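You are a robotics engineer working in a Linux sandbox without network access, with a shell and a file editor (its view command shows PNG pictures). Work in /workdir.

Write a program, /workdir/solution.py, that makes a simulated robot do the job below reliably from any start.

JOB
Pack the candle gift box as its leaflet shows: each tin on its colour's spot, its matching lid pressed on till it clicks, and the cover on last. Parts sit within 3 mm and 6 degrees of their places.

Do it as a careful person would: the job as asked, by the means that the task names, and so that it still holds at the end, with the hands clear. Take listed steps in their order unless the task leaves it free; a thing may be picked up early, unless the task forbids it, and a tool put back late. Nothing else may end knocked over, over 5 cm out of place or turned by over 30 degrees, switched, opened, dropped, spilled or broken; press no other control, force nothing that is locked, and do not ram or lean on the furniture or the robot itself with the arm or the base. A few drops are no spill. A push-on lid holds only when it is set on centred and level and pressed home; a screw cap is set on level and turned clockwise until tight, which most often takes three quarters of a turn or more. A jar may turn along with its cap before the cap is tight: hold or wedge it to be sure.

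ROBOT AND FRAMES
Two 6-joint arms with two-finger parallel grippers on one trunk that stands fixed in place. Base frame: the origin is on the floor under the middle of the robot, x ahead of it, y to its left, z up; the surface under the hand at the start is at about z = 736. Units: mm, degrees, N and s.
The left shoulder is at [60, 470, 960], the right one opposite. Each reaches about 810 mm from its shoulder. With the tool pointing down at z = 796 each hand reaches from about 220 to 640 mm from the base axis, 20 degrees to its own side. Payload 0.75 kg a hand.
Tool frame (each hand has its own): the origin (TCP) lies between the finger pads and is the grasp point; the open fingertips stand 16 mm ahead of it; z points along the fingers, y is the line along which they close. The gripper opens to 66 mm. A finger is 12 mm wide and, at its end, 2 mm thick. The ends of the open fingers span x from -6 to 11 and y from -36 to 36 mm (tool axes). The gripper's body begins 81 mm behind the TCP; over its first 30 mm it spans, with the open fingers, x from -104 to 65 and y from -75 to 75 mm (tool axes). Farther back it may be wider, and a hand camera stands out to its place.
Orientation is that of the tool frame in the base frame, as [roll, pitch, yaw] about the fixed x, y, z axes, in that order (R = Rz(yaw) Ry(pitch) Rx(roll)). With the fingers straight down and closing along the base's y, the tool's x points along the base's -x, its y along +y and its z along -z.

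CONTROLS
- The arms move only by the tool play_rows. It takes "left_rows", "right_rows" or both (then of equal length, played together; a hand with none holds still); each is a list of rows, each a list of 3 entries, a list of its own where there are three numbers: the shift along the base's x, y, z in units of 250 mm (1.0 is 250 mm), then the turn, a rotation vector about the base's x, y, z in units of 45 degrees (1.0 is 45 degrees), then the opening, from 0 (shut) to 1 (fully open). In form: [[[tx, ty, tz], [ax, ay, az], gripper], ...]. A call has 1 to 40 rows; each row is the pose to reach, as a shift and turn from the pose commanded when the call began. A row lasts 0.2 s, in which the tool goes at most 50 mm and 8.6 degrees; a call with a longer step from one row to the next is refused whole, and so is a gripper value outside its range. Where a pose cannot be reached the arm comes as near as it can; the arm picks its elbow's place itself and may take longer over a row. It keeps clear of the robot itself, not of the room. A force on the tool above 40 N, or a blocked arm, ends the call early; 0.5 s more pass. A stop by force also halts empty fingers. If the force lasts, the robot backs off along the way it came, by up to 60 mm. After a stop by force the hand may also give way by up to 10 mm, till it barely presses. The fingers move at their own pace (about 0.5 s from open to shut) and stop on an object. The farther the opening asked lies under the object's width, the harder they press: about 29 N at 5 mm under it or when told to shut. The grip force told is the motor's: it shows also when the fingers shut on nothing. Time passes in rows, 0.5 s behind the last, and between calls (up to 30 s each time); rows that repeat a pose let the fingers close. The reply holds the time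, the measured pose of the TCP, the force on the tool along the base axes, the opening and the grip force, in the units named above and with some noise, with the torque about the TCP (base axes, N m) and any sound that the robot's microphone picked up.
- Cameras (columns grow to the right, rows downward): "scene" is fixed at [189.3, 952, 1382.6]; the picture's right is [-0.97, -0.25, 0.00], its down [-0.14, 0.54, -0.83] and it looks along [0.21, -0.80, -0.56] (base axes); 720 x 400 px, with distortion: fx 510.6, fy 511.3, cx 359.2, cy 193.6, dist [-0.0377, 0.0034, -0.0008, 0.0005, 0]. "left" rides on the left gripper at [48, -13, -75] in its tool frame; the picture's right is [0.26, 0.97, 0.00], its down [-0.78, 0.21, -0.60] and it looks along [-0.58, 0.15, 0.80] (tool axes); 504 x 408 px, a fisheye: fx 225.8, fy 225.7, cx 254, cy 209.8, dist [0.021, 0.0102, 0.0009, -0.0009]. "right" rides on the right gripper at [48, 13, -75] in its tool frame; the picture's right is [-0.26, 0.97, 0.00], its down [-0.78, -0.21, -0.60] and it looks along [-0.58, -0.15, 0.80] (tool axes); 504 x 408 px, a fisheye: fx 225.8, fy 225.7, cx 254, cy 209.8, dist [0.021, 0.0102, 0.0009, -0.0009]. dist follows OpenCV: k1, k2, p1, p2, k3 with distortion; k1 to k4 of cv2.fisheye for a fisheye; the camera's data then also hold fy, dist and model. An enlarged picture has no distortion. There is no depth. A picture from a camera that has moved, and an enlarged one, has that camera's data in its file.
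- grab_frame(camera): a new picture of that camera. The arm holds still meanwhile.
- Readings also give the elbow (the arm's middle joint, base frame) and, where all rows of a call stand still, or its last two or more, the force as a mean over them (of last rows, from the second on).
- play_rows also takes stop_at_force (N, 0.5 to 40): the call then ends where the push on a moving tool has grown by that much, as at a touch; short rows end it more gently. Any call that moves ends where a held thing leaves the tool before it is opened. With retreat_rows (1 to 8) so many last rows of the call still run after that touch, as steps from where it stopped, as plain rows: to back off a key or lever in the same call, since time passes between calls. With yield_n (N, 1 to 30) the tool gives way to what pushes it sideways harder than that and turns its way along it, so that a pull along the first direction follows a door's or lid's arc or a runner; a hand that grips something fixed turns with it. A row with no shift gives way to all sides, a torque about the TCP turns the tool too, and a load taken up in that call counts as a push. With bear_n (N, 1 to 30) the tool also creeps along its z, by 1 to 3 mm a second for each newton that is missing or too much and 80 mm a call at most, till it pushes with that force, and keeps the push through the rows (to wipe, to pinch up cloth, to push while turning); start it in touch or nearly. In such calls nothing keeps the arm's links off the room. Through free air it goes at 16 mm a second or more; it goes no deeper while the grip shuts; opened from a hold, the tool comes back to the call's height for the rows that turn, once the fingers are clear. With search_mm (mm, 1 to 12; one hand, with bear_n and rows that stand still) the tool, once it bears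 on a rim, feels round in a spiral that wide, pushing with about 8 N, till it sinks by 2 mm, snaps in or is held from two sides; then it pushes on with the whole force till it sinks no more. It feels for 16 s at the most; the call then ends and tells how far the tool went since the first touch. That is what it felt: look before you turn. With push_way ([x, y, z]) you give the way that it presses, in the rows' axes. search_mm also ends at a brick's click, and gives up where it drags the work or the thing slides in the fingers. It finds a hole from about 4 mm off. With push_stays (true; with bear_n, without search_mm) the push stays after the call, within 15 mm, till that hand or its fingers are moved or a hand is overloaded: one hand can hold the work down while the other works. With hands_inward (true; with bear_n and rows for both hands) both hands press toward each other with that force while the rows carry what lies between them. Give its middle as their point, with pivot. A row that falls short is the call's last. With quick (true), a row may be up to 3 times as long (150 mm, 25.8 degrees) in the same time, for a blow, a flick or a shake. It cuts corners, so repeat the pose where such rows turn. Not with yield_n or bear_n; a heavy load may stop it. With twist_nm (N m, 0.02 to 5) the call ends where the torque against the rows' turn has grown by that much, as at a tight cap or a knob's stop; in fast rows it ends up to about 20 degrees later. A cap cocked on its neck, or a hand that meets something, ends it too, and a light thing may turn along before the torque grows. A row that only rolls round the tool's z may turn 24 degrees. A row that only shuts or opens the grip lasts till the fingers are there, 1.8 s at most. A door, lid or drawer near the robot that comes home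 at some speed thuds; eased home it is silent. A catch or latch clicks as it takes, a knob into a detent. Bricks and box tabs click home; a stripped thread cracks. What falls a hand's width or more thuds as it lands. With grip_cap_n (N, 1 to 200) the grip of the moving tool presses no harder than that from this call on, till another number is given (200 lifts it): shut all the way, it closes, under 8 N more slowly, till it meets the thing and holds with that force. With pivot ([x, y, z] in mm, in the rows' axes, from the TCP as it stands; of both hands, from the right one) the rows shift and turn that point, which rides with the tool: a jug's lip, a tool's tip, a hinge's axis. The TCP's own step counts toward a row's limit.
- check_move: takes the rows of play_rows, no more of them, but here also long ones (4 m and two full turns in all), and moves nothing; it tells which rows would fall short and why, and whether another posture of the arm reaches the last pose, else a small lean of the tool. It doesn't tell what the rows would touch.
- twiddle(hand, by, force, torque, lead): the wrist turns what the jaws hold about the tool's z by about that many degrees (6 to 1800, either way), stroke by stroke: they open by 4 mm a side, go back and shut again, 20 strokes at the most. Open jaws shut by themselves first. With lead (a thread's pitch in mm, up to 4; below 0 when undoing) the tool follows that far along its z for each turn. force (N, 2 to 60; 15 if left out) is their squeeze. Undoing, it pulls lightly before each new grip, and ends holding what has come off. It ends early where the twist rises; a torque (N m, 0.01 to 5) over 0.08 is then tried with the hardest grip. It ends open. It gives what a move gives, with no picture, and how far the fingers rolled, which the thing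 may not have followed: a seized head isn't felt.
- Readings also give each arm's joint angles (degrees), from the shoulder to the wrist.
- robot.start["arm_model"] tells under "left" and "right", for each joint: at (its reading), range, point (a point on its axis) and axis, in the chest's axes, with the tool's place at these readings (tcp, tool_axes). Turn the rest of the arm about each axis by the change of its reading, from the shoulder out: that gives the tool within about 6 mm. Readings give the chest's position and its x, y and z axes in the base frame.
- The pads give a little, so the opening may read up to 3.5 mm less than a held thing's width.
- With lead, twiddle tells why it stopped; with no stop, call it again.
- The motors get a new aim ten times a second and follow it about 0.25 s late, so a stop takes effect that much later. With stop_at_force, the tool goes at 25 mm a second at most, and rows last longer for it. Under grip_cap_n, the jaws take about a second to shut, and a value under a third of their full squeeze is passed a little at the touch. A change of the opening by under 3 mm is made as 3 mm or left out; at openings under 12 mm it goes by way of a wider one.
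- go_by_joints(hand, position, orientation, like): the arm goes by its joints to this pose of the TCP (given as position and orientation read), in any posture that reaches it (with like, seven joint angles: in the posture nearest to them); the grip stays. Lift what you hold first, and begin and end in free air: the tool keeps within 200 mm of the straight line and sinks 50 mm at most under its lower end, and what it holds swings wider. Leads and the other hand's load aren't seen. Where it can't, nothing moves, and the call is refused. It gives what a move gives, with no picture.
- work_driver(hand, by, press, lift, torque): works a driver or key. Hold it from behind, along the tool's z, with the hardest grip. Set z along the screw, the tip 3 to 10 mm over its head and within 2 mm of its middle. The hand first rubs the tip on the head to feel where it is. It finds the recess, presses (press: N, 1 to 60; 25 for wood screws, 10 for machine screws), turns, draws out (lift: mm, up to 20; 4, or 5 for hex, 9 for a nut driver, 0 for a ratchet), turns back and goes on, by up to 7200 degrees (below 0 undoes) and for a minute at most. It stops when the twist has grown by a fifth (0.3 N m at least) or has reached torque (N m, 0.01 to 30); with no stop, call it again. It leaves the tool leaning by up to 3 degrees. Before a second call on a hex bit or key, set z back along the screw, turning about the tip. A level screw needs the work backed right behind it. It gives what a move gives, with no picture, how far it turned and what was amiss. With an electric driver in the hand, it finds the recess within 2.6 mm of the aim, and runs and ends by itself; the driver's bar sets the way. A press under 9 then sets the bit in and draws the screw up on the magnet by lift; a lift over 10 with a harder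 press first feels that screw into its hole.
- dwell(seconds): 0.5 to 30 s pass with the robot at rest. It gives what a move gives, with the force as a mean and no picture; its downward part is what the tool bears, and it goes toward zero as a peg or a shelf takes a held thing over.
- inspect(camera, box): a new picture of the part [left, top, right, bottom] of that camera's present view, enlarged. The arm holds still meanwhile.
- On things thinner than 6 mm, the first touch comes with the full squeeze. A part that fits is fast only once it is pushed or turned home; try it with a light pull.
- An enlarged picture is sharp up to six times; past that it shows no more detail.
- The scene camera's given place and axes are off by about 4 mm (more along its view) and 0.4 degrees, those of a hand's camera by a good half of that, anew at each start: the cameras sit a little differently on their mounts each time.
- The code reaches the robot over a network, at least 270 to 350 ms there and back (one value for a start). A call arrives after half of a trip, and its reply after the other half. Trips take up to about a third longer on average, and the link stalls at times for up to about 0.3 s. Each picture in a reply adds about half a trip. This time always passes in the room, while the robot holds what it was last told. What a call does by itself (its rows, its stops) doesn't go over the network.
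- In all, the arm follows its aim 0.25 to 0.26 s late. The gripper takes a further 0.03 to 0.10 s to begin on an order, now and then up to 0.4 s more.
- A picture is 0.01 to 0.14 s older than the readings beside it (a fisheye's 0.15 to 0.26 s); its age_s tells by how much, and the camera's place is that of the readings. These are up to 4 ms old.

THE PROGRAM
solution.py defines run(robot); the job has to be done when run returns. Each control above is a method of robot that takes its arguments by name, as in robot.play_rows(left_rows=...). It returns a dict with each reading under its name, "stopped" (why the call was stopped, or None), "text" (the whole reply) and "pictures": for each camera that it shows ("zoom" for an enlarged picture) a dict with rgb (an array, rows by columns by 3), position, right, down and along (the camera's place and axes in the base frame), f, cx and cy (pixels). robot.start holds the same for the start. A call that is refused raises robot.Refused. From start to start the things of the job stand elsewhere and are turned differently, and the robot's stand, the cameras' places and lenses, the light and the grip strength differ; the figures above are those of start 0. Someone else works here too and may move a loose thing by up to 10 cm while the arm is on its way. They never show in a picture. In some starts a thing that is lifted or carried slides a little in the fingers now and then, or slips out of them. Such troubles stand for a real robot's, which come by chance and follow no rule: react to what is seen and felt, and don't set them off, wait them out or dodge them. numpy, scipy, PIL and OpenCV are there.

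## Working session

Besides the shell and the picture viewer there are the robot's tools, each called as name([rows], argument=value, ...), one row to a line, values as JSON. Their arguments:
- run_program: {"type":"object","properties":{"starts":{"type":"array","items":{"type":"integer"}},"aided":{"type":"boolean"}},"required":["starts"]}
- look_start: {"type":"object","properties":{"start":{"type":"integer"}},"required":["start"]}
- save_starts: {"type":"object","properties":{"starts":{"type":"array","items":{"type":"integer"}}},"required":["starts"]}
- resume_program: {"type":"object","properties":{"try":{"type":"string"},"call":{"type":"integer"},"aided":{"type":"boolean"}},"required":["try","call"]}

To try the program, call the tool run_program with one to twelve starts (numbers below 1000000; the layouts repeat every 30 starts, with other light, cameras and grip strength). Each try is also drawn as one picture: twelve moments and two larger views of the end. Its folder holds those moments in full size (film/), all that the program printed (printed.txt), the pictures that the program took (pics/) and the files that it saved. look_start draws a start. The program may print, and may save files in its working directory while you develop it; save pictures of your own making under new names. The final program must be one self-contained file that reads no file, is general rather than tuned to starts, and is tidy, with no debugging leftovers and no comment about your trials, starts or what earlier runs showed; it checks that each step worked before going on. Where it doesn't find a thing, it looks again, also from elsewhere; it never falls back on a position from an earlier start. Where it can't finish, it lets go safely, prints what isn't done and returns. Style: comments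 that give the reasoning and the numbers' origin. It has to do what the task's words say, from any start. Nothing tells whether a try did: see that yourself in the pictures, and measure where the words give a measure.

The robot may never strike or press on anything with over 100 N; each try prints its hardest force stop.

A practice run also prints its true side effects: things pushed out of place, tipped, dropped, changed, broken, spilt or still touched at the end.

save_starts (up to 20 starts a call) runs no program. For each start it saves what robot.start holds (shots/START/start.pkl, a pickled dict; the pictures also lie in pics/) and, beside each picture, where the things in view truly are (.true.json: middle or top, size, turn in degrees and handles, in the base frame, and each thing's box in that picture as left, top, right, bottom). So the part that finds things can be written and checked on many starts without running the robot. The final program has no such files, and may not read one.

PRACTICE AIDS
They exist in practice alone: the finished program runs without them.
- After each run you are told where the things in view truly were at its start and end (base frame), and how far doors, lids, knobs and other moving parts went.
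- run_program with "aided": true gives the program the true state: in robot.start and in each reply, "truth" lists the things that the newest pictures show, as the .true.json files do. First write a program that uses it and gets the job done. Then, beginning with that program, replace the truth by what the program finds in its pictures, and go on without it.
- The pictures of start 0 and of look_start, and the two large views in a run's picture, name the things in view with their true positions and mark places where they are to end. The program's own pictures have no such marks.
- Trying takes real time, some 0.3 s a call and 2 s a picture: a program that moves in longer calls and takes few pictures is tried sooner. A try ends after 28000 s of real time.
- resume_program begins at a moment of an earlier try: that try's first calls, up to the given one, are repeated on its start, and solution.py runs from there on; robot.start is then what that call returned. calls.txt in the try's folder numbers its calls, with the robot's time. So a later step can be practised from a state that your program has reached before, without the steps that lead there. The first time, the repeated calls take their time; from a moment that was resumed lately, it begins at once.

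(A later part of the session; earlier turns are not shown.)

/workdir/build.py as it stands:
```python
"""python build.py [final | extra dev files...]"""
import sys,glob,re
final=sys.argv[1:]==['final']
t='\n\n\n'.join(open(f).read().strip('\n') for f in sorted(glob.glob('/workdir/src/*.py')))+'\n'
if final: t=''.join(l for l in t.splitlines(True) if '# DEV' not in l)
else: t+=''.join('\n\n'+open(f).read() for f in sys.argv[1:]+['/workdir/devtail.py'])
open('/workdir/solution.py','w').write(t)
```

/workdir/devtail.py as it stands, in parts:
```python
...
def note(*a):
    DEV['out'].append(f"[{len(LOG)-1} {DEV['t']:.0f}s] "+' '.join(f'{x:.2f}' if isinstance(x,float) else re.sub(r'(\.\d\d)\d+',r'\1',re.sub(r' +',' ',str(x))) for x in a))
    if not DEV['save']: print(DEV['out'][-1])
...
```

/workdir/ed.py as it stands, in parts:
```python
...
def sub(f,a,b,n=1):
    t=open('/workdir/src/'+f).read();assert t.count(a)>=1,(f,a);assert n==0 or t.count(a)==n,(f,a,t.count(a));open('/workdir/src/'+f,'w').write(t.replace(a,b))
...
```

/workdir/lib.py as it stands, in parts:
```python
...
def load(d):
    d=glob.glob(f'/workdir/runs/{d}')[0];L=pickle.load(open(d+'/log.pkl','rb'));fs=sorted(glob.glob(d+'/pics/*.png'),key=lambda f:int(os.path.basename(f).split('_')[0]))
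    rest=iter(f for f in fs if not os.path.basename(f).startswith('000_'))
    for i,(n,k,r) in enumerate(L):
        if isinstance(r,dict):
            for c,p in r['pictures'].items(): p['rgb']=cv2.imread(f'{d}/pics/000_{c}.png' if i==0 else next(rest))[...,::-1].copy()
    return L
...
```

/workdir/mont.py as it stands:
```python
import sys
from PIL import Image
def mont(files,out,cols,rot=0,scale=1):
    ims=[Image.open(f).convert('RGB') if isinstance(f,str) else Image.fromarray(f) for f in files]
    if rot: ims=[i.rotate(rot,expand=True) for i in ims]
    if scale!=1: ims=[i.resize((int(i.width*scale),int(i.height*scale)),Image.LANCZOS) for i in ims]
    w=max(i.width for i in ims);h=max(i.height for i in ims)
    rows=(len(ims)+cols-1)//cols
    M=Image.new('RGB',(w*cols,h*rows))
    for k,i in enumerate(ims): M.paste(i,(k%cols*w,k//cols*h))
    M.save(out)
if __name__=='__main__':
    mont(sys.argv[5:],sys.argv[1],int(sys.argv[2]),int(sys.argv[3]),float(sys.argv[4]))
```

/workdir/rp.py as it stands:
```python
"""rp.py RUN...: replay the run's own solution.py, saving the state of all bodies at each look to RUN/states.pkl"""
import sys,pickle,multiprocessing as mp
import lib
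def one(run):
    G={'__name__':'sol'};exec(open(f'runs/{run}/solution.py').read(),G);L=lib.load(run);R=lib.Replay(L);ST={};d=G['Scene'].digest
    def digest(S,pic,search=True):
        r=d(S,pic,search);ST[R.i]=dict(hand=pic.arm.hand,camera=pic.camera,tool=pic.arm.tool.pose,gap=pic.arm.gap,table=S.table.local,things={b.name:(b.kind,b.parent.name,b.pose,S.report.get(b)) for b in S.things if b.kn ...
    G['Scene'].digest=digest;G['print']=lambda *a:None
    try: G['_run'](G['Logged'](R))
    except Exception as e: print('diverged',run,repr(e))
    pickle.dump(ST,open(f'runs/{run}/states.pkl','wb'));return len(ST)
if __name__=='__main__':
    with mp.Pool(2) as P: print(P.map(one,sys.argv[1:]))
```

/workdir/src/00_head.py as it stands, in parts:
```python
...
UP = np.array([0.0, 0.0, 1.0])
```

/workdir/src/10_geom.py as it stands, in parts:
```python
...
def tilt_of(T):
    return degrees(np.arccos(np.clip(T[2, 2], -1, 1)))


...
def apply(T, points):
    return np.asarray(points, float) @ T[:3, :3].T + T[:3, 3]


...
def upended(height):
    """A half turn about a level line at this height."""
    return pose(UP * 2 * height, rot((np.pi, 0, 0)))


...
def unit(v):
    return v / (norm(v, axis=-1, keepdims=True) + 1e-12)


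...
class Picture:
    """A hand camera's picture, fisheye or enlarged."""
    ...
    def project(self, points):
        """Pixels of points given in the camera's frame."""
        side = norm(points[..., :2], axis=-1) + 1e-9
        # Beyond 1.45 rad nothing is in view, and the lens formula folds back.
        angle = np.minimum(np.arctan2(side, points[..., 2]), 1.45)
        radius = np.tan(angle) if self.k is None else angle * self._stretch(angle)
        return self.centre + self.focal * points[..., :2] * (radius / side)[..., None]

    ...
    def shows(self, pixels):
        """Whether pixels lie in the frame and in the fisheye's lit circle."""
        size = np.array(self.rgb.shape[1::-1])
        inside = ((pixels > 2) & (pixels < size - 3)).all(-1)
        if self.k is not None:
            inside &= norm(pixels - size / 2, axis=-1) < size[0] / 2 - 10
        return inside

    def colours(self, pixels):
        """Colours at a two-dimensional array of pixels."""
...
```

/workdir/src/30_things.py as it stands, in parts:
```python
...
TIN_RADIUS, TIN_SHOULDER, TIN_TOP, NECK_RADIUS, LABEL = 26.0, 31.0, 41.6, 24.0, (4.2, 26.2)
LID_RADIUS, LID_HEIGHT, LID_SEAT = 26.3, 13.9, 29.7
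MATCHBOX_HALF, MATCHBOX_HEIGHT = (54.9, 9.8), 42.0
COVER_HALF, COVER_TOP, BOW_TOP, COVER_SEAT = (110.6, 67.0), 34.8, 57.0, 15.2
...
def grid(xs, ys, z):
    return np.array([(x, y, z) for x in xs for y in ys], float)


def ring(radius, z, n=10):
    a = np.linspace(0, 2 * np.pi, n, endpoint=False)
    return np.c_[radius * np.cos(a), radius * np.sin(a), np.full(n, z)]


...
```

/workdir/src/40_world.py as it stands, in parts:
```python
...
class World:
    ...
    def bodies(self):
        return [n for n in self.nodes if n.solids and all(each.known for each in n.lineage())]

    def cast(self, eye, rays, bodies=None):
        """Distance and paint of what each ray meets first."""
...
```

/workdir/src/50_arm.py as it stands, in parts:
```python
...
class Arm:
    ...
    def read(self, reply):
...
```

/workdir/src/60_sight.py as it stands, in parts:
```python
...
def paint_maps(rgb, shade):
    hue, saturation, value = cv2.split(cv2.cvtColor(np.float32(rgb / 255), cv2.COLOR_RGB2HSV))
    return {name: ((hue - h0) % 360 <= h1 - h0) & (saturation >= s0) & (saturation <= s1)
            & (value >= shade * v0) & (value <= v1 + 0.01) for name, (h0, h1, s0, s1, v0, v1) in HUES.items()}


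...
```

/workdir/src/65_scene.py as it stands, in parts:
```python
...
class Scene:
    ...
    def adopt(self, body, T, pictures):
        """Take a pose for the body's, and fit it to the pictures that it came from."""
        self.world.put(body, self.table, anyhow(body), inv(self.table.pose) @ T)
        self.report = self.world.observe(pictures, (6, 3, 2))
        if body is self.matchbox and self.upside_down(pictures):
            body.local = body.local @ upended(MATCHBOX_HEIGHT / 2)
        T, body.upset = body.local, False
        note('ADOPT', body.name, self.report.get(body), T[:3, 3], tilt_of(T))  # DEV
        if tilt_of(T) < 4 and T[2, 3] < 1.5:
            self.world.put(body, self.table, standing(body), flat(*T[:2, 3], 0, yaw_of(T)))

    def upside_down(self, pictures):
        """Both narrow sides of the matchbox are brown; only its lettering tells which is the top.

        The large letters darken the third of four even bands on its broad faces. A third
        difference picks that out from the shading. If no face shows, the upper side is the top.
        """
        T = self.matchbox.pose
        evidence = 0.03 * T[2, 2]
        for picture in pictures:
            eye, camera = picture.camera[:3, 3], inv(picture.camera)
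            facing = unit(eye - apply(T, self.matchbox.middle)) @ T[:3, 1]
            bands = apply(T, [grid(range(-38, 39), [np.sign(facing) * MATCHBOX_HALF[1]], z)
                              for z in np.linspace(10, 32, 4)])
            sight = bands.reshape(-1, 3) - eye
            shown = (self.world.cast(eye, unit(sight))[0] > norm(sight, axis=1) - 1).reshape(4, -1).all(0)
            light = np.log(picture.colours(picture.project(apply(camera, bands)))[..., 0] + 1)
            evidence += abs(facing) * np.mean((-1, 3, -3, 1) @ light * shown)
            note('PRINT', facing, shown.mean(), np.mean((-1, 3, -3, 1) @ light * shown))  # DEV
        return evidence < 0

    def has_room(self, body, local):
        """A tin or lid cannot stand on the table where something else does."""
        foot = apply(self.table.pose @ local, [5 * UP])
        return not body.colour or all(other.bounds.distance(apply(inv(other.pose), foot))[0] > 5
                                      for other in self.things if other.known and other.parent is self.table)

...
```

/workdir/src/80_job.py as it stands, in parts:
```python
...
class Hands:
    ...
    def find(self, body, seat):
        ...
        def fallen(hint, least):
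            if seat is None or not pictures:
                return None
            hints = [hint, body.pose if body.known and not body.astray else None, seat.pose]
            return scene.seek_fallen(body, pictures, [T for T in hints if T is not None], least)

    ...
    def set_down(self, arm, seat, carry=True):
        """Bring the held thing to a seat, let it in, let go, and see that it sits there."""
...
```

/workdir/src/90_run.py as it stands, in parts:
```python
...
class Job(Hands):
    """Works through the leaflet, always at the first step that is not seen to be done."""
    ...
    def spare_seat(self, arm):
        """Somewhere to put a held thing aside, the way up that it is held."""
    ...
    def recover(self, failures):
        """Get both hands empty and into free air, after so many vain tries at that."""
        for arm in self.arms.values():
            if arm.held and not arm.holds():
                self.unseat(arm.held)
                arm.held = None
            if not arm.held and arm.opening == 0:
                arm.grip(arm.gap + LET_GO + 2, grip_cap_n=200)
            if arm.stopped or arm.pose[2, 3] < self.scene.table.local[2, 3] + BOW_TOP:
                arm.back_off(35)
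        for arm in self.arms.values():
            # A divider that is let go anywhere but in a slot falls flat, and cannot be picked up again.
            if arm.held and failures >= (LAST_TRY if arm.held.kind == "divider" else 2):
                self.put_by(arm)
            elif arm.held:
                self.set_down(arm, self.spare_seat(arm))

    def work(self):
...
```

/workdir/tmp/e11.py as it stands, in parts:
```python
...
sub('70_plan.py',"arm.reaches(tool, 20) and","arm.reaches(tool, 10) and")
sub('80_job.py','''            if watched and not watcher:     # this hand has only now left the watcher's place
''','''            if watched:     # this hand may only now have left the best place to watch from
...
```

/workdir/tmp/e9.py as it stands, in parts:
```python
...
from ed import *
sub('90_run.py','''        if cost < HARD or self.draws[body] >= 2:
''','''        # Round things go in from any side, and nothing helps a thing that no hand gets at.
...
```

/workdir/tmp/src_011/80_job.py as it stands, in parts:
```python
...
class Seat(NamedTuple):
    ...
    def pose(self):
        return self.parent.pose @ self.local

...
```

View /workdir/tmp/v.png

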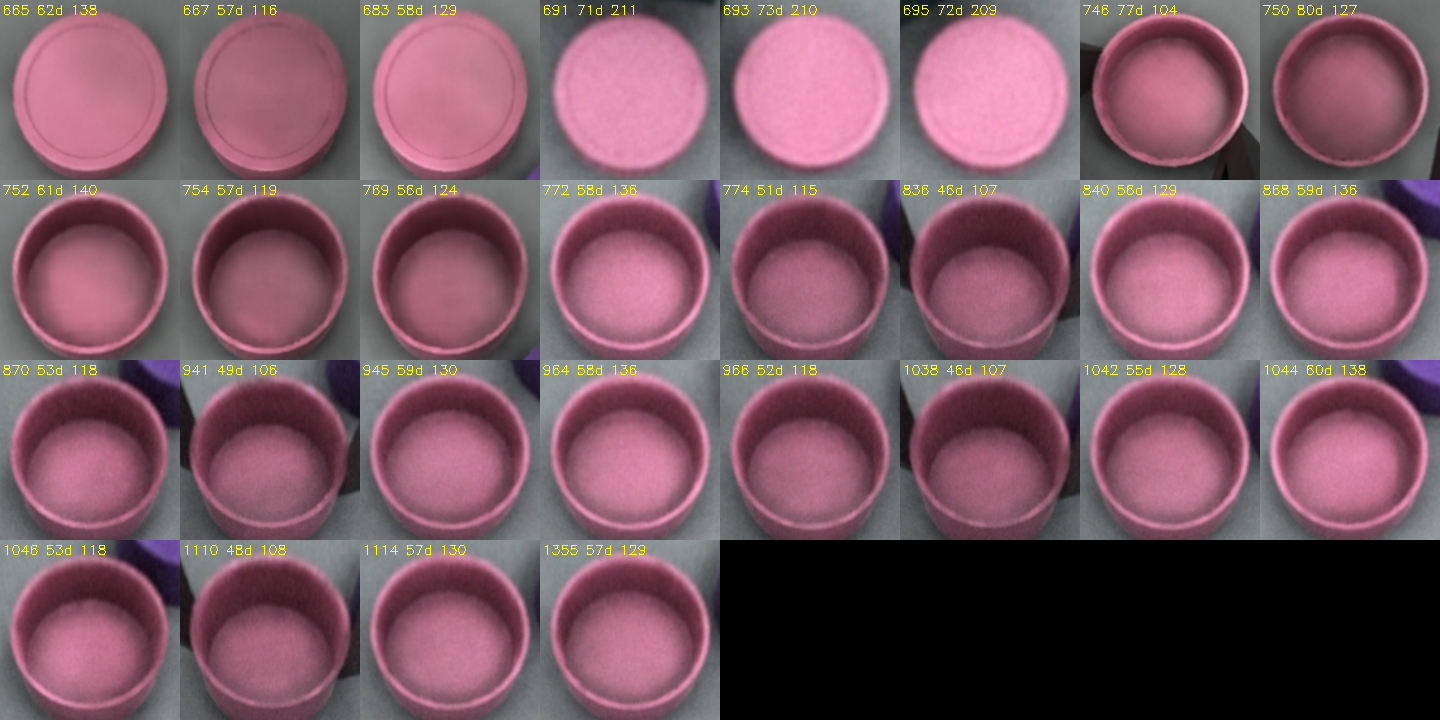

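```bash
cd /workdir && ls runs/*/states.pkl; nproc; sed -n 1,60p lib.py; df -h . | tail -1; ls -d runs/*/pics | wc -l
```

```text
runs/011_start1/states.pkl
runs/011_start2/states.pkl
runs/011_start4/states.pkl
runs/011_start9/states.pkl
2
import os;os.environ['OPENBLAS_NUM_THREADS']='1'
import pickle,time,json,glob,sys
for f in sorted(glob.glob('/workdir/src/*.py')): exec(compile(open(f).read(),f,'exec'))
if 'run' not in globals(): run=None
exec(compile(open('/workdir/devtail.py').read(),'/workdir/devtail.py','exec'));DEV['save']=False
cv2.setNumThreads(1)
from mont import mont
def load(d):
    d=glob.glob(f'/workdir/runs/{d}')[0];L=pickle.load(open(d+'/log.pkl','rb'));fs=sorted(glob.glob(d+'/pics/*.png'),key=lambda f:int(os.path.basename(f).split('_')[0]))
    rest=iter(f for f in fs if not os.path.basename(f).startswith('000_'))
    for i,(n,k,r) in enumerate(L):
        if isinstance(r,dict):
            for c,p in r['pictures'].items(): p['rgb']=cv2.imread(f'{d}/pics/000_{c}.png' if i==0 else next(rest))[...,::-1].copy()
    return L
class Replay:
    class Refused(Exception): pass
    def __init__(s,L): s.L=L;s.start=L[0][2];s.i=0
    def __getattr__(s,n):
        def f(**k):
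            s.i+=1;assert s.L[s.i][0]==n,(s.i,n);return s.L[s.i][2]
        return f
/dev/vda        252G   16G   66G  20% /
153
```

```bash
cd /workdir && ls runs | grep -E "^(049|051|039|032|022)" | tr '\n' ' '; time timeout 560 python rp.py 051_start662621 049_start601 049_start642 049_start710 039_start5314 039_start27188
```

```text
022_start61 022_start62 022_start64 022_start65 022_start67 022_start68 022_start69 022_start77 032_start101 032_start103 032_start108 032_start109 032_start90 032_start91 032_start94 032_start96 039_start100 039_start109 039_start27188 039_start314159 039_start50 039_start5314 039_start60233 039_start8641 049_start109 049_start220 049_start601 049_start642 049_start650 049_start670 049_start710 051_start662621 [224, 250, 207, 259, 210, 192]
real	6m46.252s
user	12m34.409s
sys	0m1.764s
```

```bash
cd /workdir && cat > lide.py <<'E'
from lib import *
def ev(p,T,r0=8,r1=21):
    eye=p.camera[:3,3];pts=apply(T,[ring(r,LID_HEIGHT,24) for r in(r0,r1)])
    light=np.log(p.colours(p.project(apply(inv(p.camera),pts))).max(2)+1)
    return (light[0]-light[1]).mean()
for lab,n,rgb,d,cam,T in pickle.load(open('tmp/lids050.pkl','rb')):
    p=Picture(None,dict(d,rgb=rgb));p.camera=cam;print(lab,n,*[round(ev(p,T,8,r),2) for r in(19,21,22)],end=' | ')
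print()
for f in glob.glob('runs/*/states.pkl'):
    run=f.split('/')[1];L=load(run);res={}
    for i,s in pickle.load(open(f,'rb')).items():
        if i==0 or L[i][0]!='grab_frame': continue
        p=Picture(None,L[i][2]['pictures'][s['hand']]);p.camera=s['camera']
        for n,(k,par,T,rep) in s['things'].items():
            e=apply(inv(T),p.camera[:3,3])
            if k=='lid' and par=='table' and rep and rep[1]>.6 and unit(e)[2]>.6 and i>30:
                px=p.project(apply(inv(p.camera)@T,ring(25,LID_HEIGHT,36)))
                if p.shows(px).all() and (paint_maps(p.colours(px[None]),.5)[n.split()[0]]).mean()>.97: res.setdefault(n[:-4],[]).append(ev(p,T))
    print(run,{c:(len(v),round(min(v),2),round(max(v),2)) for c,v in res.items()})
E
python lide.py
```

```text
closed 665 0.0 0.04 0.06 | closed 667 0.02 0.07 0.08 | closed 683 -0.01 0.03 0.04 | closed 691 0.02 0.05 0.05 | closed 693 0.02 0.05 0.05 | closed 695 0.02 0.05 0.05 | open 746 0.6 0.62 0.56 | open 750 0.53 0.56 0.51 | open 752 0.5 0.51 0.49 | open 754 0.46 0.43 0.4 | open 769 0.46 0.44 0.39 | open 772 0.39 0.43 0.4 | open 774 0.33 0.33 0.3 | open 836 0.22 0.22 0.16 | open 840 0.36 0.38 0.36 | open 868 0.45 0.45 0.4 | open 870 0.39 0.36 0.31 | open 941 0.33 0.31 0.26 | open 945 0.44 0.47 0.45 | open 964 0.39 0.43 0.41 | open 966 0.35 0.35 0.3 | open 1038 0.19 0.17 0.14 | open 1042 0.37 0.39 0.36 | open 1044 0.45 0.44 0.38 | open 1046 0.37 0.35 0.3 | open 1110 0.27 0.26 0.21 | open 1114 0.38 0.42 0.39 | open 1355 0.39 0.41 0.39 | 
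039_start5314 {'orange': (5, 0.02, 0.03), 'yellow': (4, 0.0, 0.06), 'pink': (18, 0.01, 0.06), 'blue': (15, -0.02, 0.04), 'purple': (9, 0.01, 0.06), 'green': (20, 0.0, 0.07)}
039_start27188 {'blue': (7, -0.01, 0.04), 'green': (9, 0.01, 0.09), 'purple': (4, 0.02, 0.04), 'yellow': (5, 0.0, 0.08), 'pink': (4, 0.01, 0.03), 'orange': (2, 0.02, 0.04)}
051_start662621 {'orange': (4, 0.0, 0.07), 'pink': (12, 0.0, 0.03), 'green': (3, -0.01, 0.06), 'blue': (15, 0.0, 0.06), 'yellow': (5, -0.02, 0.08), 'purple': (8, 0.03, 0.11)}
011_start1 {'purple': (9, 0.02, 0.1), 'green': (12, -0.01, 0.04), 'blue': (5, -0.0, 0.05), 'pink': (5, 0.01, 0.03), 'orange': (1, 0.0, 0.0)}
049_start601 {'blue': (9, 0.01, 0.06), 'purple': (15, 0.05, 0.11), 'green': (14, -0.03, 0.05), 'orange': (4, 0.0, 0.07), 'yellow': (3, 0.02, 0.03), 'pink': (7, -0.05, 0.03)}
011_start4 {'blue': (27, -0.04, 0.04), 'green': (19, -0.02, 0.05), 'pink': (6, 0.0, 0.05), 'purple': (3, -0.01, 0.04), 'orange': (2, 0.01, 0.05), 'yellow': (2, 0.02, 0.06)}
049_start710 {'orange': (10, 0.01, 0.06), 'yellow': (10, -0.0, 0.06), 'pink': (8, -0.0, 0.09), 'green': (24, 0.01, 0.08), 'purple': (34, 0.01, 0.11), 'blue': (9, 0.0, 0.1)}
011_start2 {'green': (3, 0.03, 0.05), 'orange': (4, 0.01, 0.04), 'yellow': (11, -0.01, 0.06), 'blue': (3, 0.03, 0.06), 'pink': (17, 0.0, 0.04), 'purple': (16, -0.04, 0.1)}
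011_start9 {'green': (5, 0.0, 0.04), 'blue': (11, 0.04, 0.06), 'orange': (4, 0.02, 0.05), 'purple': (8, 0.02, 0.07), 'yellow': (2, 0.04, 0.05), 'pink': (3, 0.02, 0.09)}
049_start642 {'purple': (8, -0.04, 0.06), 'blue': (4, -0.04, 0.07), 'green': (4, 0.01, 0.11), 'pink': (6, -0.0, 0.08), 'orange': (2, 0.01, 0.04), 'yellow': (4, -0.0, 0.05)}
```

```bash
cd /workdir && cat > lide.py <<'E'
from lib import *
def ev(p,T,r0=5):
    eye=apply(inv(T),p.camera[:3,3]);far=ring(1,0,36);far=far[far@unit(eye*(1,1,0))<-.6]
    pts=apply(T,[r0*far+2*UP,24*far+7*UP])
    light=np.log(p.colours(p.project(apply(inv(p.camera),pts))).max(2)+1)
    return (light[0]-light[1]).mean()
for lab,n,rgb,d,cam,T in pickle.load(open('tmp/lids050.pkl','rb')):
    p=Picture(None,dict(d,rgb=rgb));p.camera=cam;print(lab,n,round(ev(p,T),2),end=' | ')
print()
res={}
for f in glob.glob('runs/*/states.pkl'):
    run=f.split('/')[1];L=load(run)
    for i,s in pickle.load(open(f,'rb')).items():
        if i==0 or L[i][0]!='grab_frame': continue
        p=Picture(None,L[i][2]['pictures'][s['hand']]);p.camera=s['camera']
        for n,(k,par,T,rep) in s['things'].items():
            e=apply(inv(T),p.camera[:3,3])
            if k=='lid' and par=='table' and rep and rep[1]>.6 and unit(e)[2]>.35 and i>30:
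                px=p.project(apply(inv(p.camera)@T,ring(25,LID_HEIGHT,36)))
                if p.shows(px).all() and (paint_maps(p.colours(px[None]),.5)[n.split()[0]]).mean()>.97: res.setdefault((int(unit(e)[2]*7),n[:-4]),[]).append(ev(p,T))
for a in range(2,7): print(round(a/7,2),{c:(len(v),round(min(v),2),round(max(v),2)) for (b,c),v in sorted(res.items()) if a==b})
E
python lide.py
```

```text
closed 665 0.05 | closed 667 0.04 | closed 683 -0.04 | closed 691 0.1 | closed 693 0.05 | closed 695 0.09 | open 746 0.76 | open 750 0.64 | open 752 0.94 | open 754 0.94 | open 769 0.91 | open 772 0.76 | open 774 0.75 | open 836 0.79 | open 840 0.71 | open 868 0.78 | open 870 0.86 | open 941 0.79 | open 945 0.78 | open 964 0.76 | open 966 0.76 | open 1038 0.8 | open 1042 0.73 | open 1044 0.76 | open 1046 0.85 | open 1110 0.76 | open 1114 0.75 | open 1355 0.72 | 
0.29 {'green': (3, -0.35, -0.01), 'orange': (5, -0.38, -0.02), 'pink': (50, -0.39, 0.0), 'purple': (3, -0.49, -0.13), 'yellow': (2, -0.21, -0.04)}
0.43 {'blue': (7, -0.07, 0.01), 'green': (12, -0.05, 0.01), 'orange': (8, -0.0, 0.0), 'pink': (44, -0.12, 0.04), 'purple': (18, -0.09, 0.01), 'yellow': (3, -0.11, -0.0)}
0.57 {'blue': (48, -0.12, 0.04), 'green': (55, -0.13, 0.13), 'orange': (5, -0.03, 0.0), 'pink': (42, -0.12, 0.05), 'purple': (35, -0.11, 0.04), 'yellow': (14, -0.11, 0.02)}
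0.71 {'blue': (43, -0.12, 0.05), 'green': (42, -0.05, 0.14), 'orange': (18, -0.06, 0.03), 'pink': (33, -0.13, 0.02), 'purple': (32, -0.12, 0.07), 'yellow': (17, -0.05, 0.05)}
0.86 {'blue': (25, -0.08, 0.09), 'green': (31, -0.08, 0.19), 'orange': (15, -0.05, 0.09), 'pink': (21, -0.05, 0.06), 'purple': (51, -0.12, 0.13), 'yellow': (17, -0.05, 0.07)}
```

```bash
cd /workdir && cat ed.py && grep -n "def upended" -A5 src/*.py && python - <<'E'
from ed import *
s=open('src/65_scene.py').read()
a=s.index('    def upside_down(self, pictures):');b=s.index('    def has_room(')
new='''    def lights(self, body, picture, rows):
        """The logarithms of the colours at rows of a body's points, and the columns that nothing else hides."""
        rows, eye = apply(body.pose, rows), picture.camera[:3, 3]
        sight, others = rows.reshape(-1, 3) - eye, [b for b in self.world.bodies() if b is not body]
        shown = self.world.cast(eye, unit(sight), others)[0] > norm(sight, axis=1) - 1
        colours = picture.colours(picture.project(apply(inv(picture.camera), rows)))
        return np.log(colours + 1), shown.reshape(len(rows), -1).all(0)

    def lettering_inverted(self, pictures):
        """Both narrow sides of the matchbox are brown; only its lettering tells which is the top.

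        The large letters darken the third of four even bands on its broad faces. A third
        difference picks that out from the shading. If no face shows, the upper side is the top.
        """
        T = self.matchbox.pose
        evidence = 0.03 * T[2, 2]
        for picture in pictures:
            facing = unit(picture.camera[:3, 3] - apply(T, self.matchbox.middle)) @ T[:3, 1]
            bands = [grid(range(-38, 39), [np.sign(facing) * MATCHBOX_HALF[1]], z) for z in np.linspace(10, 32, 4)]
            light, shown = self.lights(self.matchbox, picture, bands)
            evidence += abs(facing) * np.mean((-1, 3, -3, 1) @ light[..., 0] * shown)
            note('PRINT', facing, shown.mean(), np.mean((-1, 3, -3, 1) @ light[..., 0] * shown))  # DEV
        return evidence < 0

    def hollow_up(self, lid, pictures):
        """Whether a lid that lies about flat shows its inside.

        There the floor is at least 1.9 times as bright as the far wall; the same two
        places on its top differ by a factor of 1.2 at most.
        """
        ways, contrasts = ring(1, 0, 36), [0.0]
        floor = lid.middle - 5 * np.sign(lid.pose[2, 2]) * UP
        for picture in pictures:
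            far = ways[ways @ unit(apply(inv(lid.pose), picture.camera[:3, 3]) * (1, 1, 0)) < -0.6]
            light, shown = self.lights(lid, picture, [floor + 5 * far, lid.middle + NECK_RADIUS * far])
            contrasts.extend(((1, -1) @ light.max(2))[shown])
        note('HOLLOW', lid.name, len(contrasts), np.median(contrasts))  # DEV
        return np.median(contrasts) > np.log(1.4)

'''
s=s[:a]+new+s[b:]
s=s.replace('''        if body is self.matchbox and self.upside_down(pictures):
            body.local = body.local @ upended(MATCHBOX_HEIGHT / 2)
''','''        # The edges of these three fit just as well upside down.
        upward = body.pose[2, 2]
        if body is self.matchbox and self.lettering_inverted(pictures):
            body.local = body.local @ upended(MATCHBOX_HEIGHT / 2)
        elif body.kind == "lid" and abs(upward) > 0.7 and self.hollow_up(body, pictures) == (upward > 0):
            body.local = body.local @ upended(LID_HEIGHT / 2)
        elif body is self.cover and upward < 0:     # too broad to turn over in so short a fall
            body.local = body.local @ upended(COVER_TOP / 2)
''')
open('src/65_scene.py','w').write(s)
sub('80_job.py','hints = [hint, body.pose if body.known and not body.astray else None, seat.pose]','hints = [body.pose if body.known and not body.astray else None, hint, seat.pose]')
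sub('90_run.py','''            elif arm.held:
                self.set_down(arm, self.spare_seat(arm))
''','''            elif body := arm.held:
                self.set_down(arm, self.spare_seat(arm))
                body.upset |= body.kind == "lid"    # one that would not go on may be the wrong way up
''')
E
cat > exp_lid.py <<'E'
STAGED={}
def bring(J,b,move,_bring=Job.bring):
    """practice only: before anything else, turn one lid over by misleading the estimate, and forget that afterwards"""
    S=J.scene;rg=STAGED.setdefault('rg',np.random.default_rng(int(J.robot.start['left_position'][0]*10)))
    if b.kind=='lid' and 'lid' not in STAGED and rg.random()<.5:
        STAGED['lid']=b;b.local=b.local@upended(LID_HEIGHT/2);note('STAGE flip',b.name);return
    _bring(J,b,move)
    if b is STAGED.get('lid') and 'done' not in STAGED and tilt_of(b.pose)<5:
        STAGED['done']=mode=int(rg.integers(2));J.turns[b]=0;note('STAGE over',b.name,mode,DEV['truth'].get(b.name,{}).get('tilt'))
        b.upset=bool(mode)
Job.bring=bring
def finish(J,f=Job.finish):
    f(J);print([l for l in DEV['out'] if 'STAGE' in l or 'HOLLOW' in l])
Job.finish=finish
E
python build.py exp_lid.py
```

```text
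import re
def sub(f,a,b,n=1):
    t=open('/workdir/src/'+f).read();assert t.count(a)>=1,(f,a);assert n==0 or t.count(a)==n,(f,a,t.count(a));open('/workdir/src/'+f,'w').write(t.replace(a,b))
def between(f,a,b,new):
    t=open('/workdir/src/'+f).read();i=t.index(a);j=t.index(b,i) if b else len(t);open('/workdir/src/'+f,'w').write(t[:i]+new+t[j:])
src/10_geom.py:45:def upended(height):
src/10_geom.py-46-    """A half turn about a level line at this height."""
src/10_geom.py-47-    return pose(UP * 2 * height, rot((np.pi, 0, 0)))
src/10_geom.py-48-
src/10_geom.py-49-
src/10_geom.py-50-def twist_to(A, B):
```

run_program(starts=[662621,602,604,615], aided=true)

```text
start 662621: the program ran to its end; ended at 2136 s after 1053 calls; force stops 0; side effects: none; picture: runs/052_start662621/film.png
truly, at the start (base frame, mm): teal gift box middle [552.0, 143.0, 749.0], turned -87.0 degrees; long divider middle [487.0, 384.0, 751.0], turned -96.0 degrees; short divider middle [451.0, 387.0, 751.0], turned -96.0 degrees; short divider middle [415.0, 391.0, 751.0], turned -96.0 degrees; purple candle tin middle [619.0, -134.0, 753.0], turned -142.0 degrees; pink candle tin middle [436.0, -198.0, 753.0], turned -118.0 degrees; yellow candle tin middle [724.0, -182.0, 753.0], turned -77.0 degrees; green candle tin middle [528.0, -123.0, 753.0], turned -84.0 degrees; blue candle tin middle [536.0, -39.0, 753.0], turned -67.0 degrees; orange candle tin middle [520.0, -206.0, 753.0], turned -50.0 degrees; long matchbox middle [391.0, 165.0, 753.0], turned -68.0 degrees; teal box cover middle [592.0, 388.0, 761.0], turned -95.0 degrees; purple tin lid middle [365.0, -29.0, 739.0], turned -103.0 degrees; pink tin lid middle [450.0, -114.0, 739.0], turned -102.0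 degrees; yellow tin lid middle [334.0, -193.0, 739.0], turned -93.0 degrees; green tin lid middle [411.0, 51.0, 739.0], turned -79.0 degrees
truly, at the end (base frame, mm): teal gift box middle [554.0, 143.0, 749.0], turned -87.0 degrees; teal box cover middle [554.0, 143.0, 776.0], turned -87.0 degrees; red tip plug middle [314.0, -417.0, 743.0], turned -95.0 degrees; mould tube middle [322.0, -338.0, 767.0], turned -95.0 degrees; brass wing nut middle [286.0, -553.0, 743.0], turned -83.0 degrees; red tip plug middle [392.0, -424.0, 743.0], turned -95.0 degrees; green candle middle [296.0, 634.0, 792.0], turned -95.0 degrees; red candle middle [341.0, 629.0, 792.0], turned -95.0 degrees; mould tube middle [399.0, -345.0, 767.0], turned -95.0 degrees; blue candle middle [387.0, 625.0, 792.0], turned -95.0 degrees; yellow candle middle [433.0, 621.0, 792.0], turned -95.0 degrees; red tip plug middle [469.0, -432.0, 743.0], turned -95.0 degrees; mould stand middle [369.0, -631.0, 789.0], turned -95.0 degrees; mould tube middle [477.0, -353.0, 767.0], turned -95.0 degrees; divider rack middle [451.0, 388.0, 739.0], turned -95.0 degrees; candle rack middle [391.0, 653.0, 742.0], turned -95.0 degrees
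Setback: the orange lid does not go in
The gift box is packed.
['[368 764s] STAGE flip orange lid', '[387 806s] STAGE over orange lid 1 None', '[395 825s] HOLLOW orange lid 31 0.62', '[448 944s] HOLLOW orange lid 24 0.25', '[598 1236s] HOLLOW orange lid 33 0.65']
TRUE 15 [('yellow tin', (1.5, 0)), ('yellow lid', (1.5, 0)), ('matchbox', (1.2, 0))] tilt 0
{'BLOCKED': 7, 'CENTRE': 2, 'FIND': 7, 'REFIT': 12, 'DRAW': 0}

start 602: the program ran to its end; ended at 1723 s after 906 calls; force stops 0; side effects: none; picture: runs/052_start602/film.png
truly, at the start (base frame, mm): teal gift box middle [459.0, 147.0, 756.0], turned -94.0 degrees; long divider middle [371.0, 426.0, 758.0], turned -90.0 degrees; short divider middle [335.0, 426.0, 758.0], turned -90.0 degrees; short divider middle [299.0, 426.0, 758.0], turned -90.0 degrees; purple candle tin middle [552.0, -107.0, 760.0], turned -132.0 degrees; pink candle tin middle [378.0, -186.0, 760.0], turned -118.0 degrees; yellow candle tin middle [648.0, -174.0, 760.0], turned -73.0 degrees; green candle tin middle [468.0, -105.0, 760.0], turned -81.0 degrees; blue candle tin middle [489.0, -20.0, 760.0], turned -52.0 degrees; orange candle tin middle [472.0, -192.0, 760.0], turned -39.0 degrees; long matchbox middle [335.0, 194.0, 760.0], turned -98.0 degrees; teal box cover middle [484.0, 402.0, 768.0], turned -86.0 degrees; purple tin lid middle [295.0, -10.0, 746.0], turned -89.0 degrees; pink tin lid middle [372.0, -88.0, 746.0], turned -89.0 degrees; yellow tin lid middle [289.0, -187.0, 746.0], turned -94.0 degrees; green tin lid middle [284.0, 91.0, 746.0], turned -100.0 degrees
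truly, at the end (base frame, mm): teal gift box middle [461.0, 147.0, 756.0], turned -94.0 degrees; teal box cover middle [461.0, 146.0, 783.0], turned -94.0 degrees; red tip plug middle [275.0, -413.0, 750.0], turned -92.0 degrees; divider rack middle [331.0, 426.0, 746.0], turned -90.0 degrees; red tip plug middle [353.0, -415.0, 750.0], turned -92.0 degrees; brass wing nut middle [256.0, -551.0, 750.0], turned -80.0 degrees; mould tube middle [277.0, -334.0, 774.0], turned -92.0 degrees; mould tube middle [355.0, -336.0, 774.0], turned -92.0 degrees; red tip plug middle [431.0, -417.0, 750.0], turned -92.0 degrees; mould stand middle [344.0, -623.0, 796.0], turned -92.0 degrees; mould tube middle [433.0, -338.0, 774.0], turned -92.0 degrees; candle rack middle [278.0, 659.0, 749.0], turned -92.0 degrees; red tip plug middle [509.0, -419.0, 750.0], turned -92.0 degrees; pouring plate middle [469.0, -626.0, 756.0], turned -92.0 degrees; mould tube middle [511.0, -340.0, 774.0], turned -92.0 degrees; plate rest middle [469.0, -626.0, 745.0], turned -92.0 degrees
Setback: the blue lid does not go in
Setback: something is in the left hand's way
The gift box is packed.
['[321 604s] HOLLOW blue lid 22 0.06', '[380 711s] STAGE flip blue lid', '[428 809s] STAGE over blue lid 0 None', '[521 973s] HOLLOW blue lid 33 0.65', '[659 1265s] HOLLOW green lid 32 0.04']
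TRUE 15 [('orange tin', (1.7, 0)), ('green tin', (1.5, 0)), ('green lid', (1.5, 0))] tilt 0
{'BLOCKED': 5, 'CENTRE': 1, 'FIND': 7, 'REFIT': 4, 'DRAW': 0}

start 604: the program ran to its end; ended at 1280 s after 663 calls; force stops 0; side effects: none; picture: runs/052_start604/film.png
truly, at the start (base frame, mm): teal gift box middle [442.0, 198.0, 766.0], turned -102.0 degrees; long divider middle [331.0, 451.0, 768.0], turned -87.0 degrees; short divider middle [295.0, 449.0, 768.0], turned -87.0 degrees; short divider middle [259.0, 447.0, 768.0], turned -87.0 degrees; purple candle tin middle [567.0, -62.0, 770.0], turned -128.0 degrees; pink candle tin middle [402.0, -151.0, 770.0], turned -111.0 degrees; yellow candle tin middle [596.0, -144.0, 770.0], turned -88.0 degrees; green candle tin middle [483.0, -65.0, 770.0], turned -77.0 degrees; blue candle tin middle [504.0, 24.0, 770.0], turned -57.0 degrees; orange candle tin middle [517.0, -153.0, 770.0], turned -39.0 degrees; long matchbox middle [310.0, 265.0, 770.0], turned -100.0 degrees; teal box cover middle [478.0, 448.0, 778.0], turned -90.0 degrees; purple tin lid middle [301.0, 19.0, 756.0], turned -106.0 degrees; pink tin lid middle [396.0, -64.0, 756.0], turned -93.0 degrees; yellow tin lid middle [303.0, -144.0, 756.0], turned -81.0 degrees; green tin lid middle [291.0, 109.0, 756.0], turned -100.0 degrees
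truly, at the end (base frame, mm): teal gift box middle [441.0, 198.0, 766.0], turned -102.0 degrees; teal box cover middle [440.0, 198.0, 793.0], turned -102.0 degrees; brass wing nut middle [299.0, -522.0, 760.0], turned -76.0 degrees; divider rack middle [292.0, 449.0, 756.0], turned -87.0 degrees; red tip plug middle [309.0, -384.0, 760.0], turned -88.0 degrees; red tip plug middle [387.0, -381.0, 760.0], turned -88.0 degrees; mould tube middle [306.0, -305.0, 784.0], turned -88.0 degrees; yellow candle middle [292.0, 660.0, 809.0], turned -88.0 degrees; mould stand middle [391.0, -589.0, 806.0], turned -88.0 degrees; blue candle middle [246.0, 659.0, 809.0], turned -88.0 degrees; mould tube middle [384.0, -302.0, 784.0], turned -88.0 degrees; red candle middle [200.0, 657.0, 809.0], turned -88.0 degrees; red tip plug middle [465.0, -378.0, 760.0], turned -88.0 degrees; green candle middle [154.0, 655.0, 809.0], turned -88.0 degrees; mould tube middle [462.0, -299.0, 784.0], turned -88.0 degrees; candle rack middle [246.0, 687.0, 759.0], turned -88.0 degrees
The gift box is packed.
[]
TRUE 15 [('green tin', (1.5, 0)), ('green lid', (1.5, 0)), ('pink tin', (1.2, 0))] tilt 0
{'BLOCKED': 0, 'CENTRE': 1, 'FIND': 3, 'REFIT': 1, 'DRAW': 0}

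start 615: the program ran to its end; ended at 1651 s after 863 calls; force stops 0; side effects: none; picture: runs/052_start615/film.png
truly, at the start (base frame, mm): teal gift box middle [429.0, 200.0, 756.0], turned -89.0 degrees; long divider middle [331.0, 433.0, 759.0], turned -84.0 degrees; short divider middle [295.0, 429.0, 759.0], turned -84.0 degrees; short divider middle [259.0, 425.0, 759.0], turned -84.0 degrees; purple candle tin middle [579.0, -45.0, 760.0], turned -126.0 degrees; pink candle tin middle [416.0, -138.0, 760.0], turned -107.0 degrees; yellow candle tin middle [586.0, -136.0, 760.0], turned -92.0 degrees; green candle tin middle [495.0, -50.0, 760.0], turned -75.0 degrees; blue candle tin middle [511.0, 44.0, 760.0], turned -49.0 degrees; orange candle tin middle [501.0, -134.0, 760.0], turned -41.0 degrees; long matchbox middle [321.0, 248.0, 761.0], turned -84.0 degrees; teal box cover middle [472.0, 448.0, 768.0], turned -85.0 degrees; purple tin lid middle [331.0, 31.0, 747.0], turned -89.0 degrees; pink tin lid middle [409.0, -53.0, 747.0], turned -88.0 degrees; yellow tin lid middle [338.0, -143.0, 747.0], turned -92.0 degrees; green tin lid middle [288.0, 143.0, 747.0], turned -86.0 degrees
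truly, at the end (base frame, mm): teal gift box middle [432.0, 198.0, 756.0], turned -89.0 degrees; teal box cover middle [432.0, 197.0, 783.0], turned -89.0 degrees; brass wing nut middle [325.0, -513.0, 750.0], turned -74.0 degrees; divider rack middle [293.0, 429.0, 746.0], turned -84.0 degrees; red tip plug middle [331.0, -374.0, 751.0], turned -86.0 degrees; mould tube middle [326.0, -295.0, 775.0], turned -86.0 degrees; yellow candle middle [284.0, 669.0, 800.0], turned -86.0 degrees; red tip plug middle [409.0, -369.0, 751.0], turned -86.0 degrees; blue candle middle [238.0, 666.0, 800.0], turned -86.0 degrees; mould stand middle [419.0, -577.0, 796.0], turned -86.0 degrees; red candle middle [192.0, 663.0, 800.0], turned -86.0 degrees; mould tube middle [404.0, -290.0, 775.0], turned -86.0 degrees; green candle middle [146.0, 660.0, 800.0], turned -86.0 degrees; red tip plug middle [486.0, -364.0, 751.0], turned -86.0 degrees; candle rack middle [237.0, 694.0, 750.0], turned -86.0 degrees; toadstool stem middle [333.0, 728.0, 778.0], turned -86.0 degrees
Setback: the orange lid does not go in
The gift box is packed.
['[328 632s] STAGE flip orange lid', '[374 731s] STAGE over orange lid 0 None', '[441 855s] HOLLOW orange lid 32 0.65']
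TRUE 15 [('orange tin', (1.9, 0)), ('pink tin', (1.4, 0)), ('cover', (1.4, 0))] tilt 0
{'BLOCKED': 4, 'CENTRE': 1, 'FIND': 6, 'REFIT': 6, 'DRAW': 0}
```

```bash
cd /workdir; python build.py final; awk -F'[[ ]' '$2>=366 && $2<=660' runs/052_start662621/notes.txt | grep -E "STAGE|HOLLOW|MOVE|ADOPT|FALLEN|FIND|FOUND|TROUBLE|placed|fits|REFIT" | cut -c1-200
```

```text
[368 764s] placed yellow tin [1.18 0. 0. ]
[368 764s] STAGE flip orange lid
[368 764s] MOVE orange lid 12.04 table 90
[387 806s] FOUND [('orange lid', (45, 0.62))]
[387 806s] placed orange lid [ 39.48 -19.35 90. ]
[387 806s] STAGE over orange lid 1 None
[387 806s] FIND orange lid [ 427.93 -194.42 738.41]
[389 811s]  fits [0.74]
[389 811s] FALLEN orange lid 1 0.74 (array([ 427.34, -194.25, 742.1 ]), 5.71)
[395 825s]  fits [0.89]
[395 825s] FALLEN orange lid 3 0.89 (array([ 427.79, -194.28, 741.29]), 6.79)
[395 825s] HOLLOW orange lid 31 0.62
[395 825s] ADOPT orange lid (54, 1.0) [ 426.81 -194.72 16.43] 171.81
[395 825s] MOVE orange lid 12.51 table 90
[415 872s] placed orange lid [3.12 0.61 0.91]
[415 872s] FIND orange lid [ 392.85 -212.41 758.6 ]
[417 876s]  fits [0.75]
[417 876s] FALLEN orange lid 1 0.75 (array([ 392.69, -212.97, 759.28]), 90.66)
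[423 890s]  fits [0.87]
[423 890s] FALLEN orange lid 3 0.87 (array([ 392.94, -213.03, 758.64]), 90.54)
[423 890s] ADOPT orange lid (66, 0.98) [ 399.89 -212.85 26.93] 90.54
[423 890s] MOVE orange lid 0.34 table 90
[440 924s] REFIT 2 [('orange lid', (68, 0.11), (51, 0.70))]
[440 924s] placed orange lid [25.43 -7.47 41.93]
[440 924s] FIND orange lid [ 366.22 -212.54 750.63]
[442 928s]  fits [0.5]
[442 928s]  fits [0.0]
[442 928s]  fits [0.63]
[442 928s] FALLEN orange lid 1 0.63 (array([ 367.23, -213.3 , 745.78]), 9.08)
[444 934s] REFIT 2 [('orange lid', (47, 0.32), (55, 0.74))]
[448 944s]  fits [0.65]
[448 944s] FALLEN orange lid 3 0.65 (array([ 368.23, -213.76, 747.21]), 22.17)
[448 944s] HOLLOW orange lid 24 0.25
[448 944s] ADOPT orange lid (46, 0.69) [ 370.77 -212.83 8.99] 23.04
[448 944s] MOVE orange lid 1.75 table 0
[450 950s] REFIT 2 [('orange lid', (54, 0.35), (65, 0.6))]
[464 978s] REFIT 2 [('orange lid', (57, 0.33), (82, 0.93))]
[473 992s] placed orange lid [2.23 0. 0. ]
[492 1027s] placed green tin [0.38 0. 0. ]
[492 1027s] MOVE orange lid 3.40 table 0
[513 1067s] placed orange lid [ 4.68 -0. 0. ]
[513 1067s] MOVE orange lid 1.37 orange tin 0
[532 1110s] REFIT 2 [('orange lid', (74, 0.55), (76, 0.82))]
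[550 1144s] REFIT 2 [('orange tin', (32, 0.27), (30, 0.73))]
[577 1187s] TROUBLE the orange lid does not go in
[589 1212s] placed orange lid [2.8 0. 0. ]
[589 1212s] FIND orange lid [ 342.28 -102.29 738.73]
[592 1223s]  fits [0.72]
[592 1223s] FALLEN orange lid 1 0.72 (array([ 340.99, -102.8 , 742.51]), 4.82)
[598 1236s]  fits [0.87]
[598 1236s] FALLEN orange lid 3 0.87 (array([ 341.35, -102.57, 741.01]), 6.44)
[598 1236s] HOLLOW orange lid 33 0.65
[598 1236s] ADOPT orange lid (49, 1.0) [ 340.67 -103.19 16.11] 172.74
[598 1236s] MOVE orange lid 14.19 table 90
[617 1283s] placed orange lid [4.55 0.46 0.43]
[617 1283s] FIND orange lid [ 392.51 -205.18 758.6 ]
[619 1288s]  fits [0.77]
[619 1288s] FALLEN orange lid 1 0.77 (array([ 392.42, -205.5 , 759.12]), 90.64)
[625 1301s]  fits [0.87]
[625 1301s] FALLEN orange lid 3 0.87 (array([ 392.59, -205.63, 758.48]), 90.43)
[625 1301s] ADOPT orange lid (64, 1.0) [ 399.49 -205.63 26.77] 90.44
[625 1301s] MOVE orange lid 15.35 table 0
[643 1337s] placed orange lid [ 0.6 -0. 0. ]
[660 1370s] placed orange tin [0.35 0. 0. ]
[660 1370s] MOVE orange lid 3.35 table 0
```

```bash
cd /workdir && cp solution.py old/final_v3.py && rm -rf old/src_v3 && cp -r src old/src_v3 && python build.py; python -c "
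import numpy as np;print(np.random.default_rng(77).integers(10000,1000000,(8,12)).tolist())"
```

```text
[[69191, 788072, 638364, 555660, 797469, 251449, 866386, 341108, 968713, 325503, 364022, 396252], [333246, 803287, 195556, 99893, 912121, 379888, 218367, 793409, 732242, 761084, 741204, 607935], [971354, 139440, 774275, 366246, 677784, 872096, 457628, 978351, 212492, 710109, 150859, 169264], [50858, 879737, 191641, 170276, 463785, 345993, 266356, 359690, 338738, 394270, 641394, 124814], [553397, 193652, 554674, 757355, 346875, 85091, 964422, 398806, 463665, 12812, 997357, 467005], [730501, 95981, 378146, 43880, 693055, 813954, 342364, 214221, 62549, 813085, 938496, 275680], [440321, 802511, 420370, 447530, 831738, 674085, 722571, 974528, 811879, 215395, 644714, 634803], [115867, 92274, 745256, 470409, 981438, 169715, 664315, 768820, 27000, 116007, 318558, 450037]]
```

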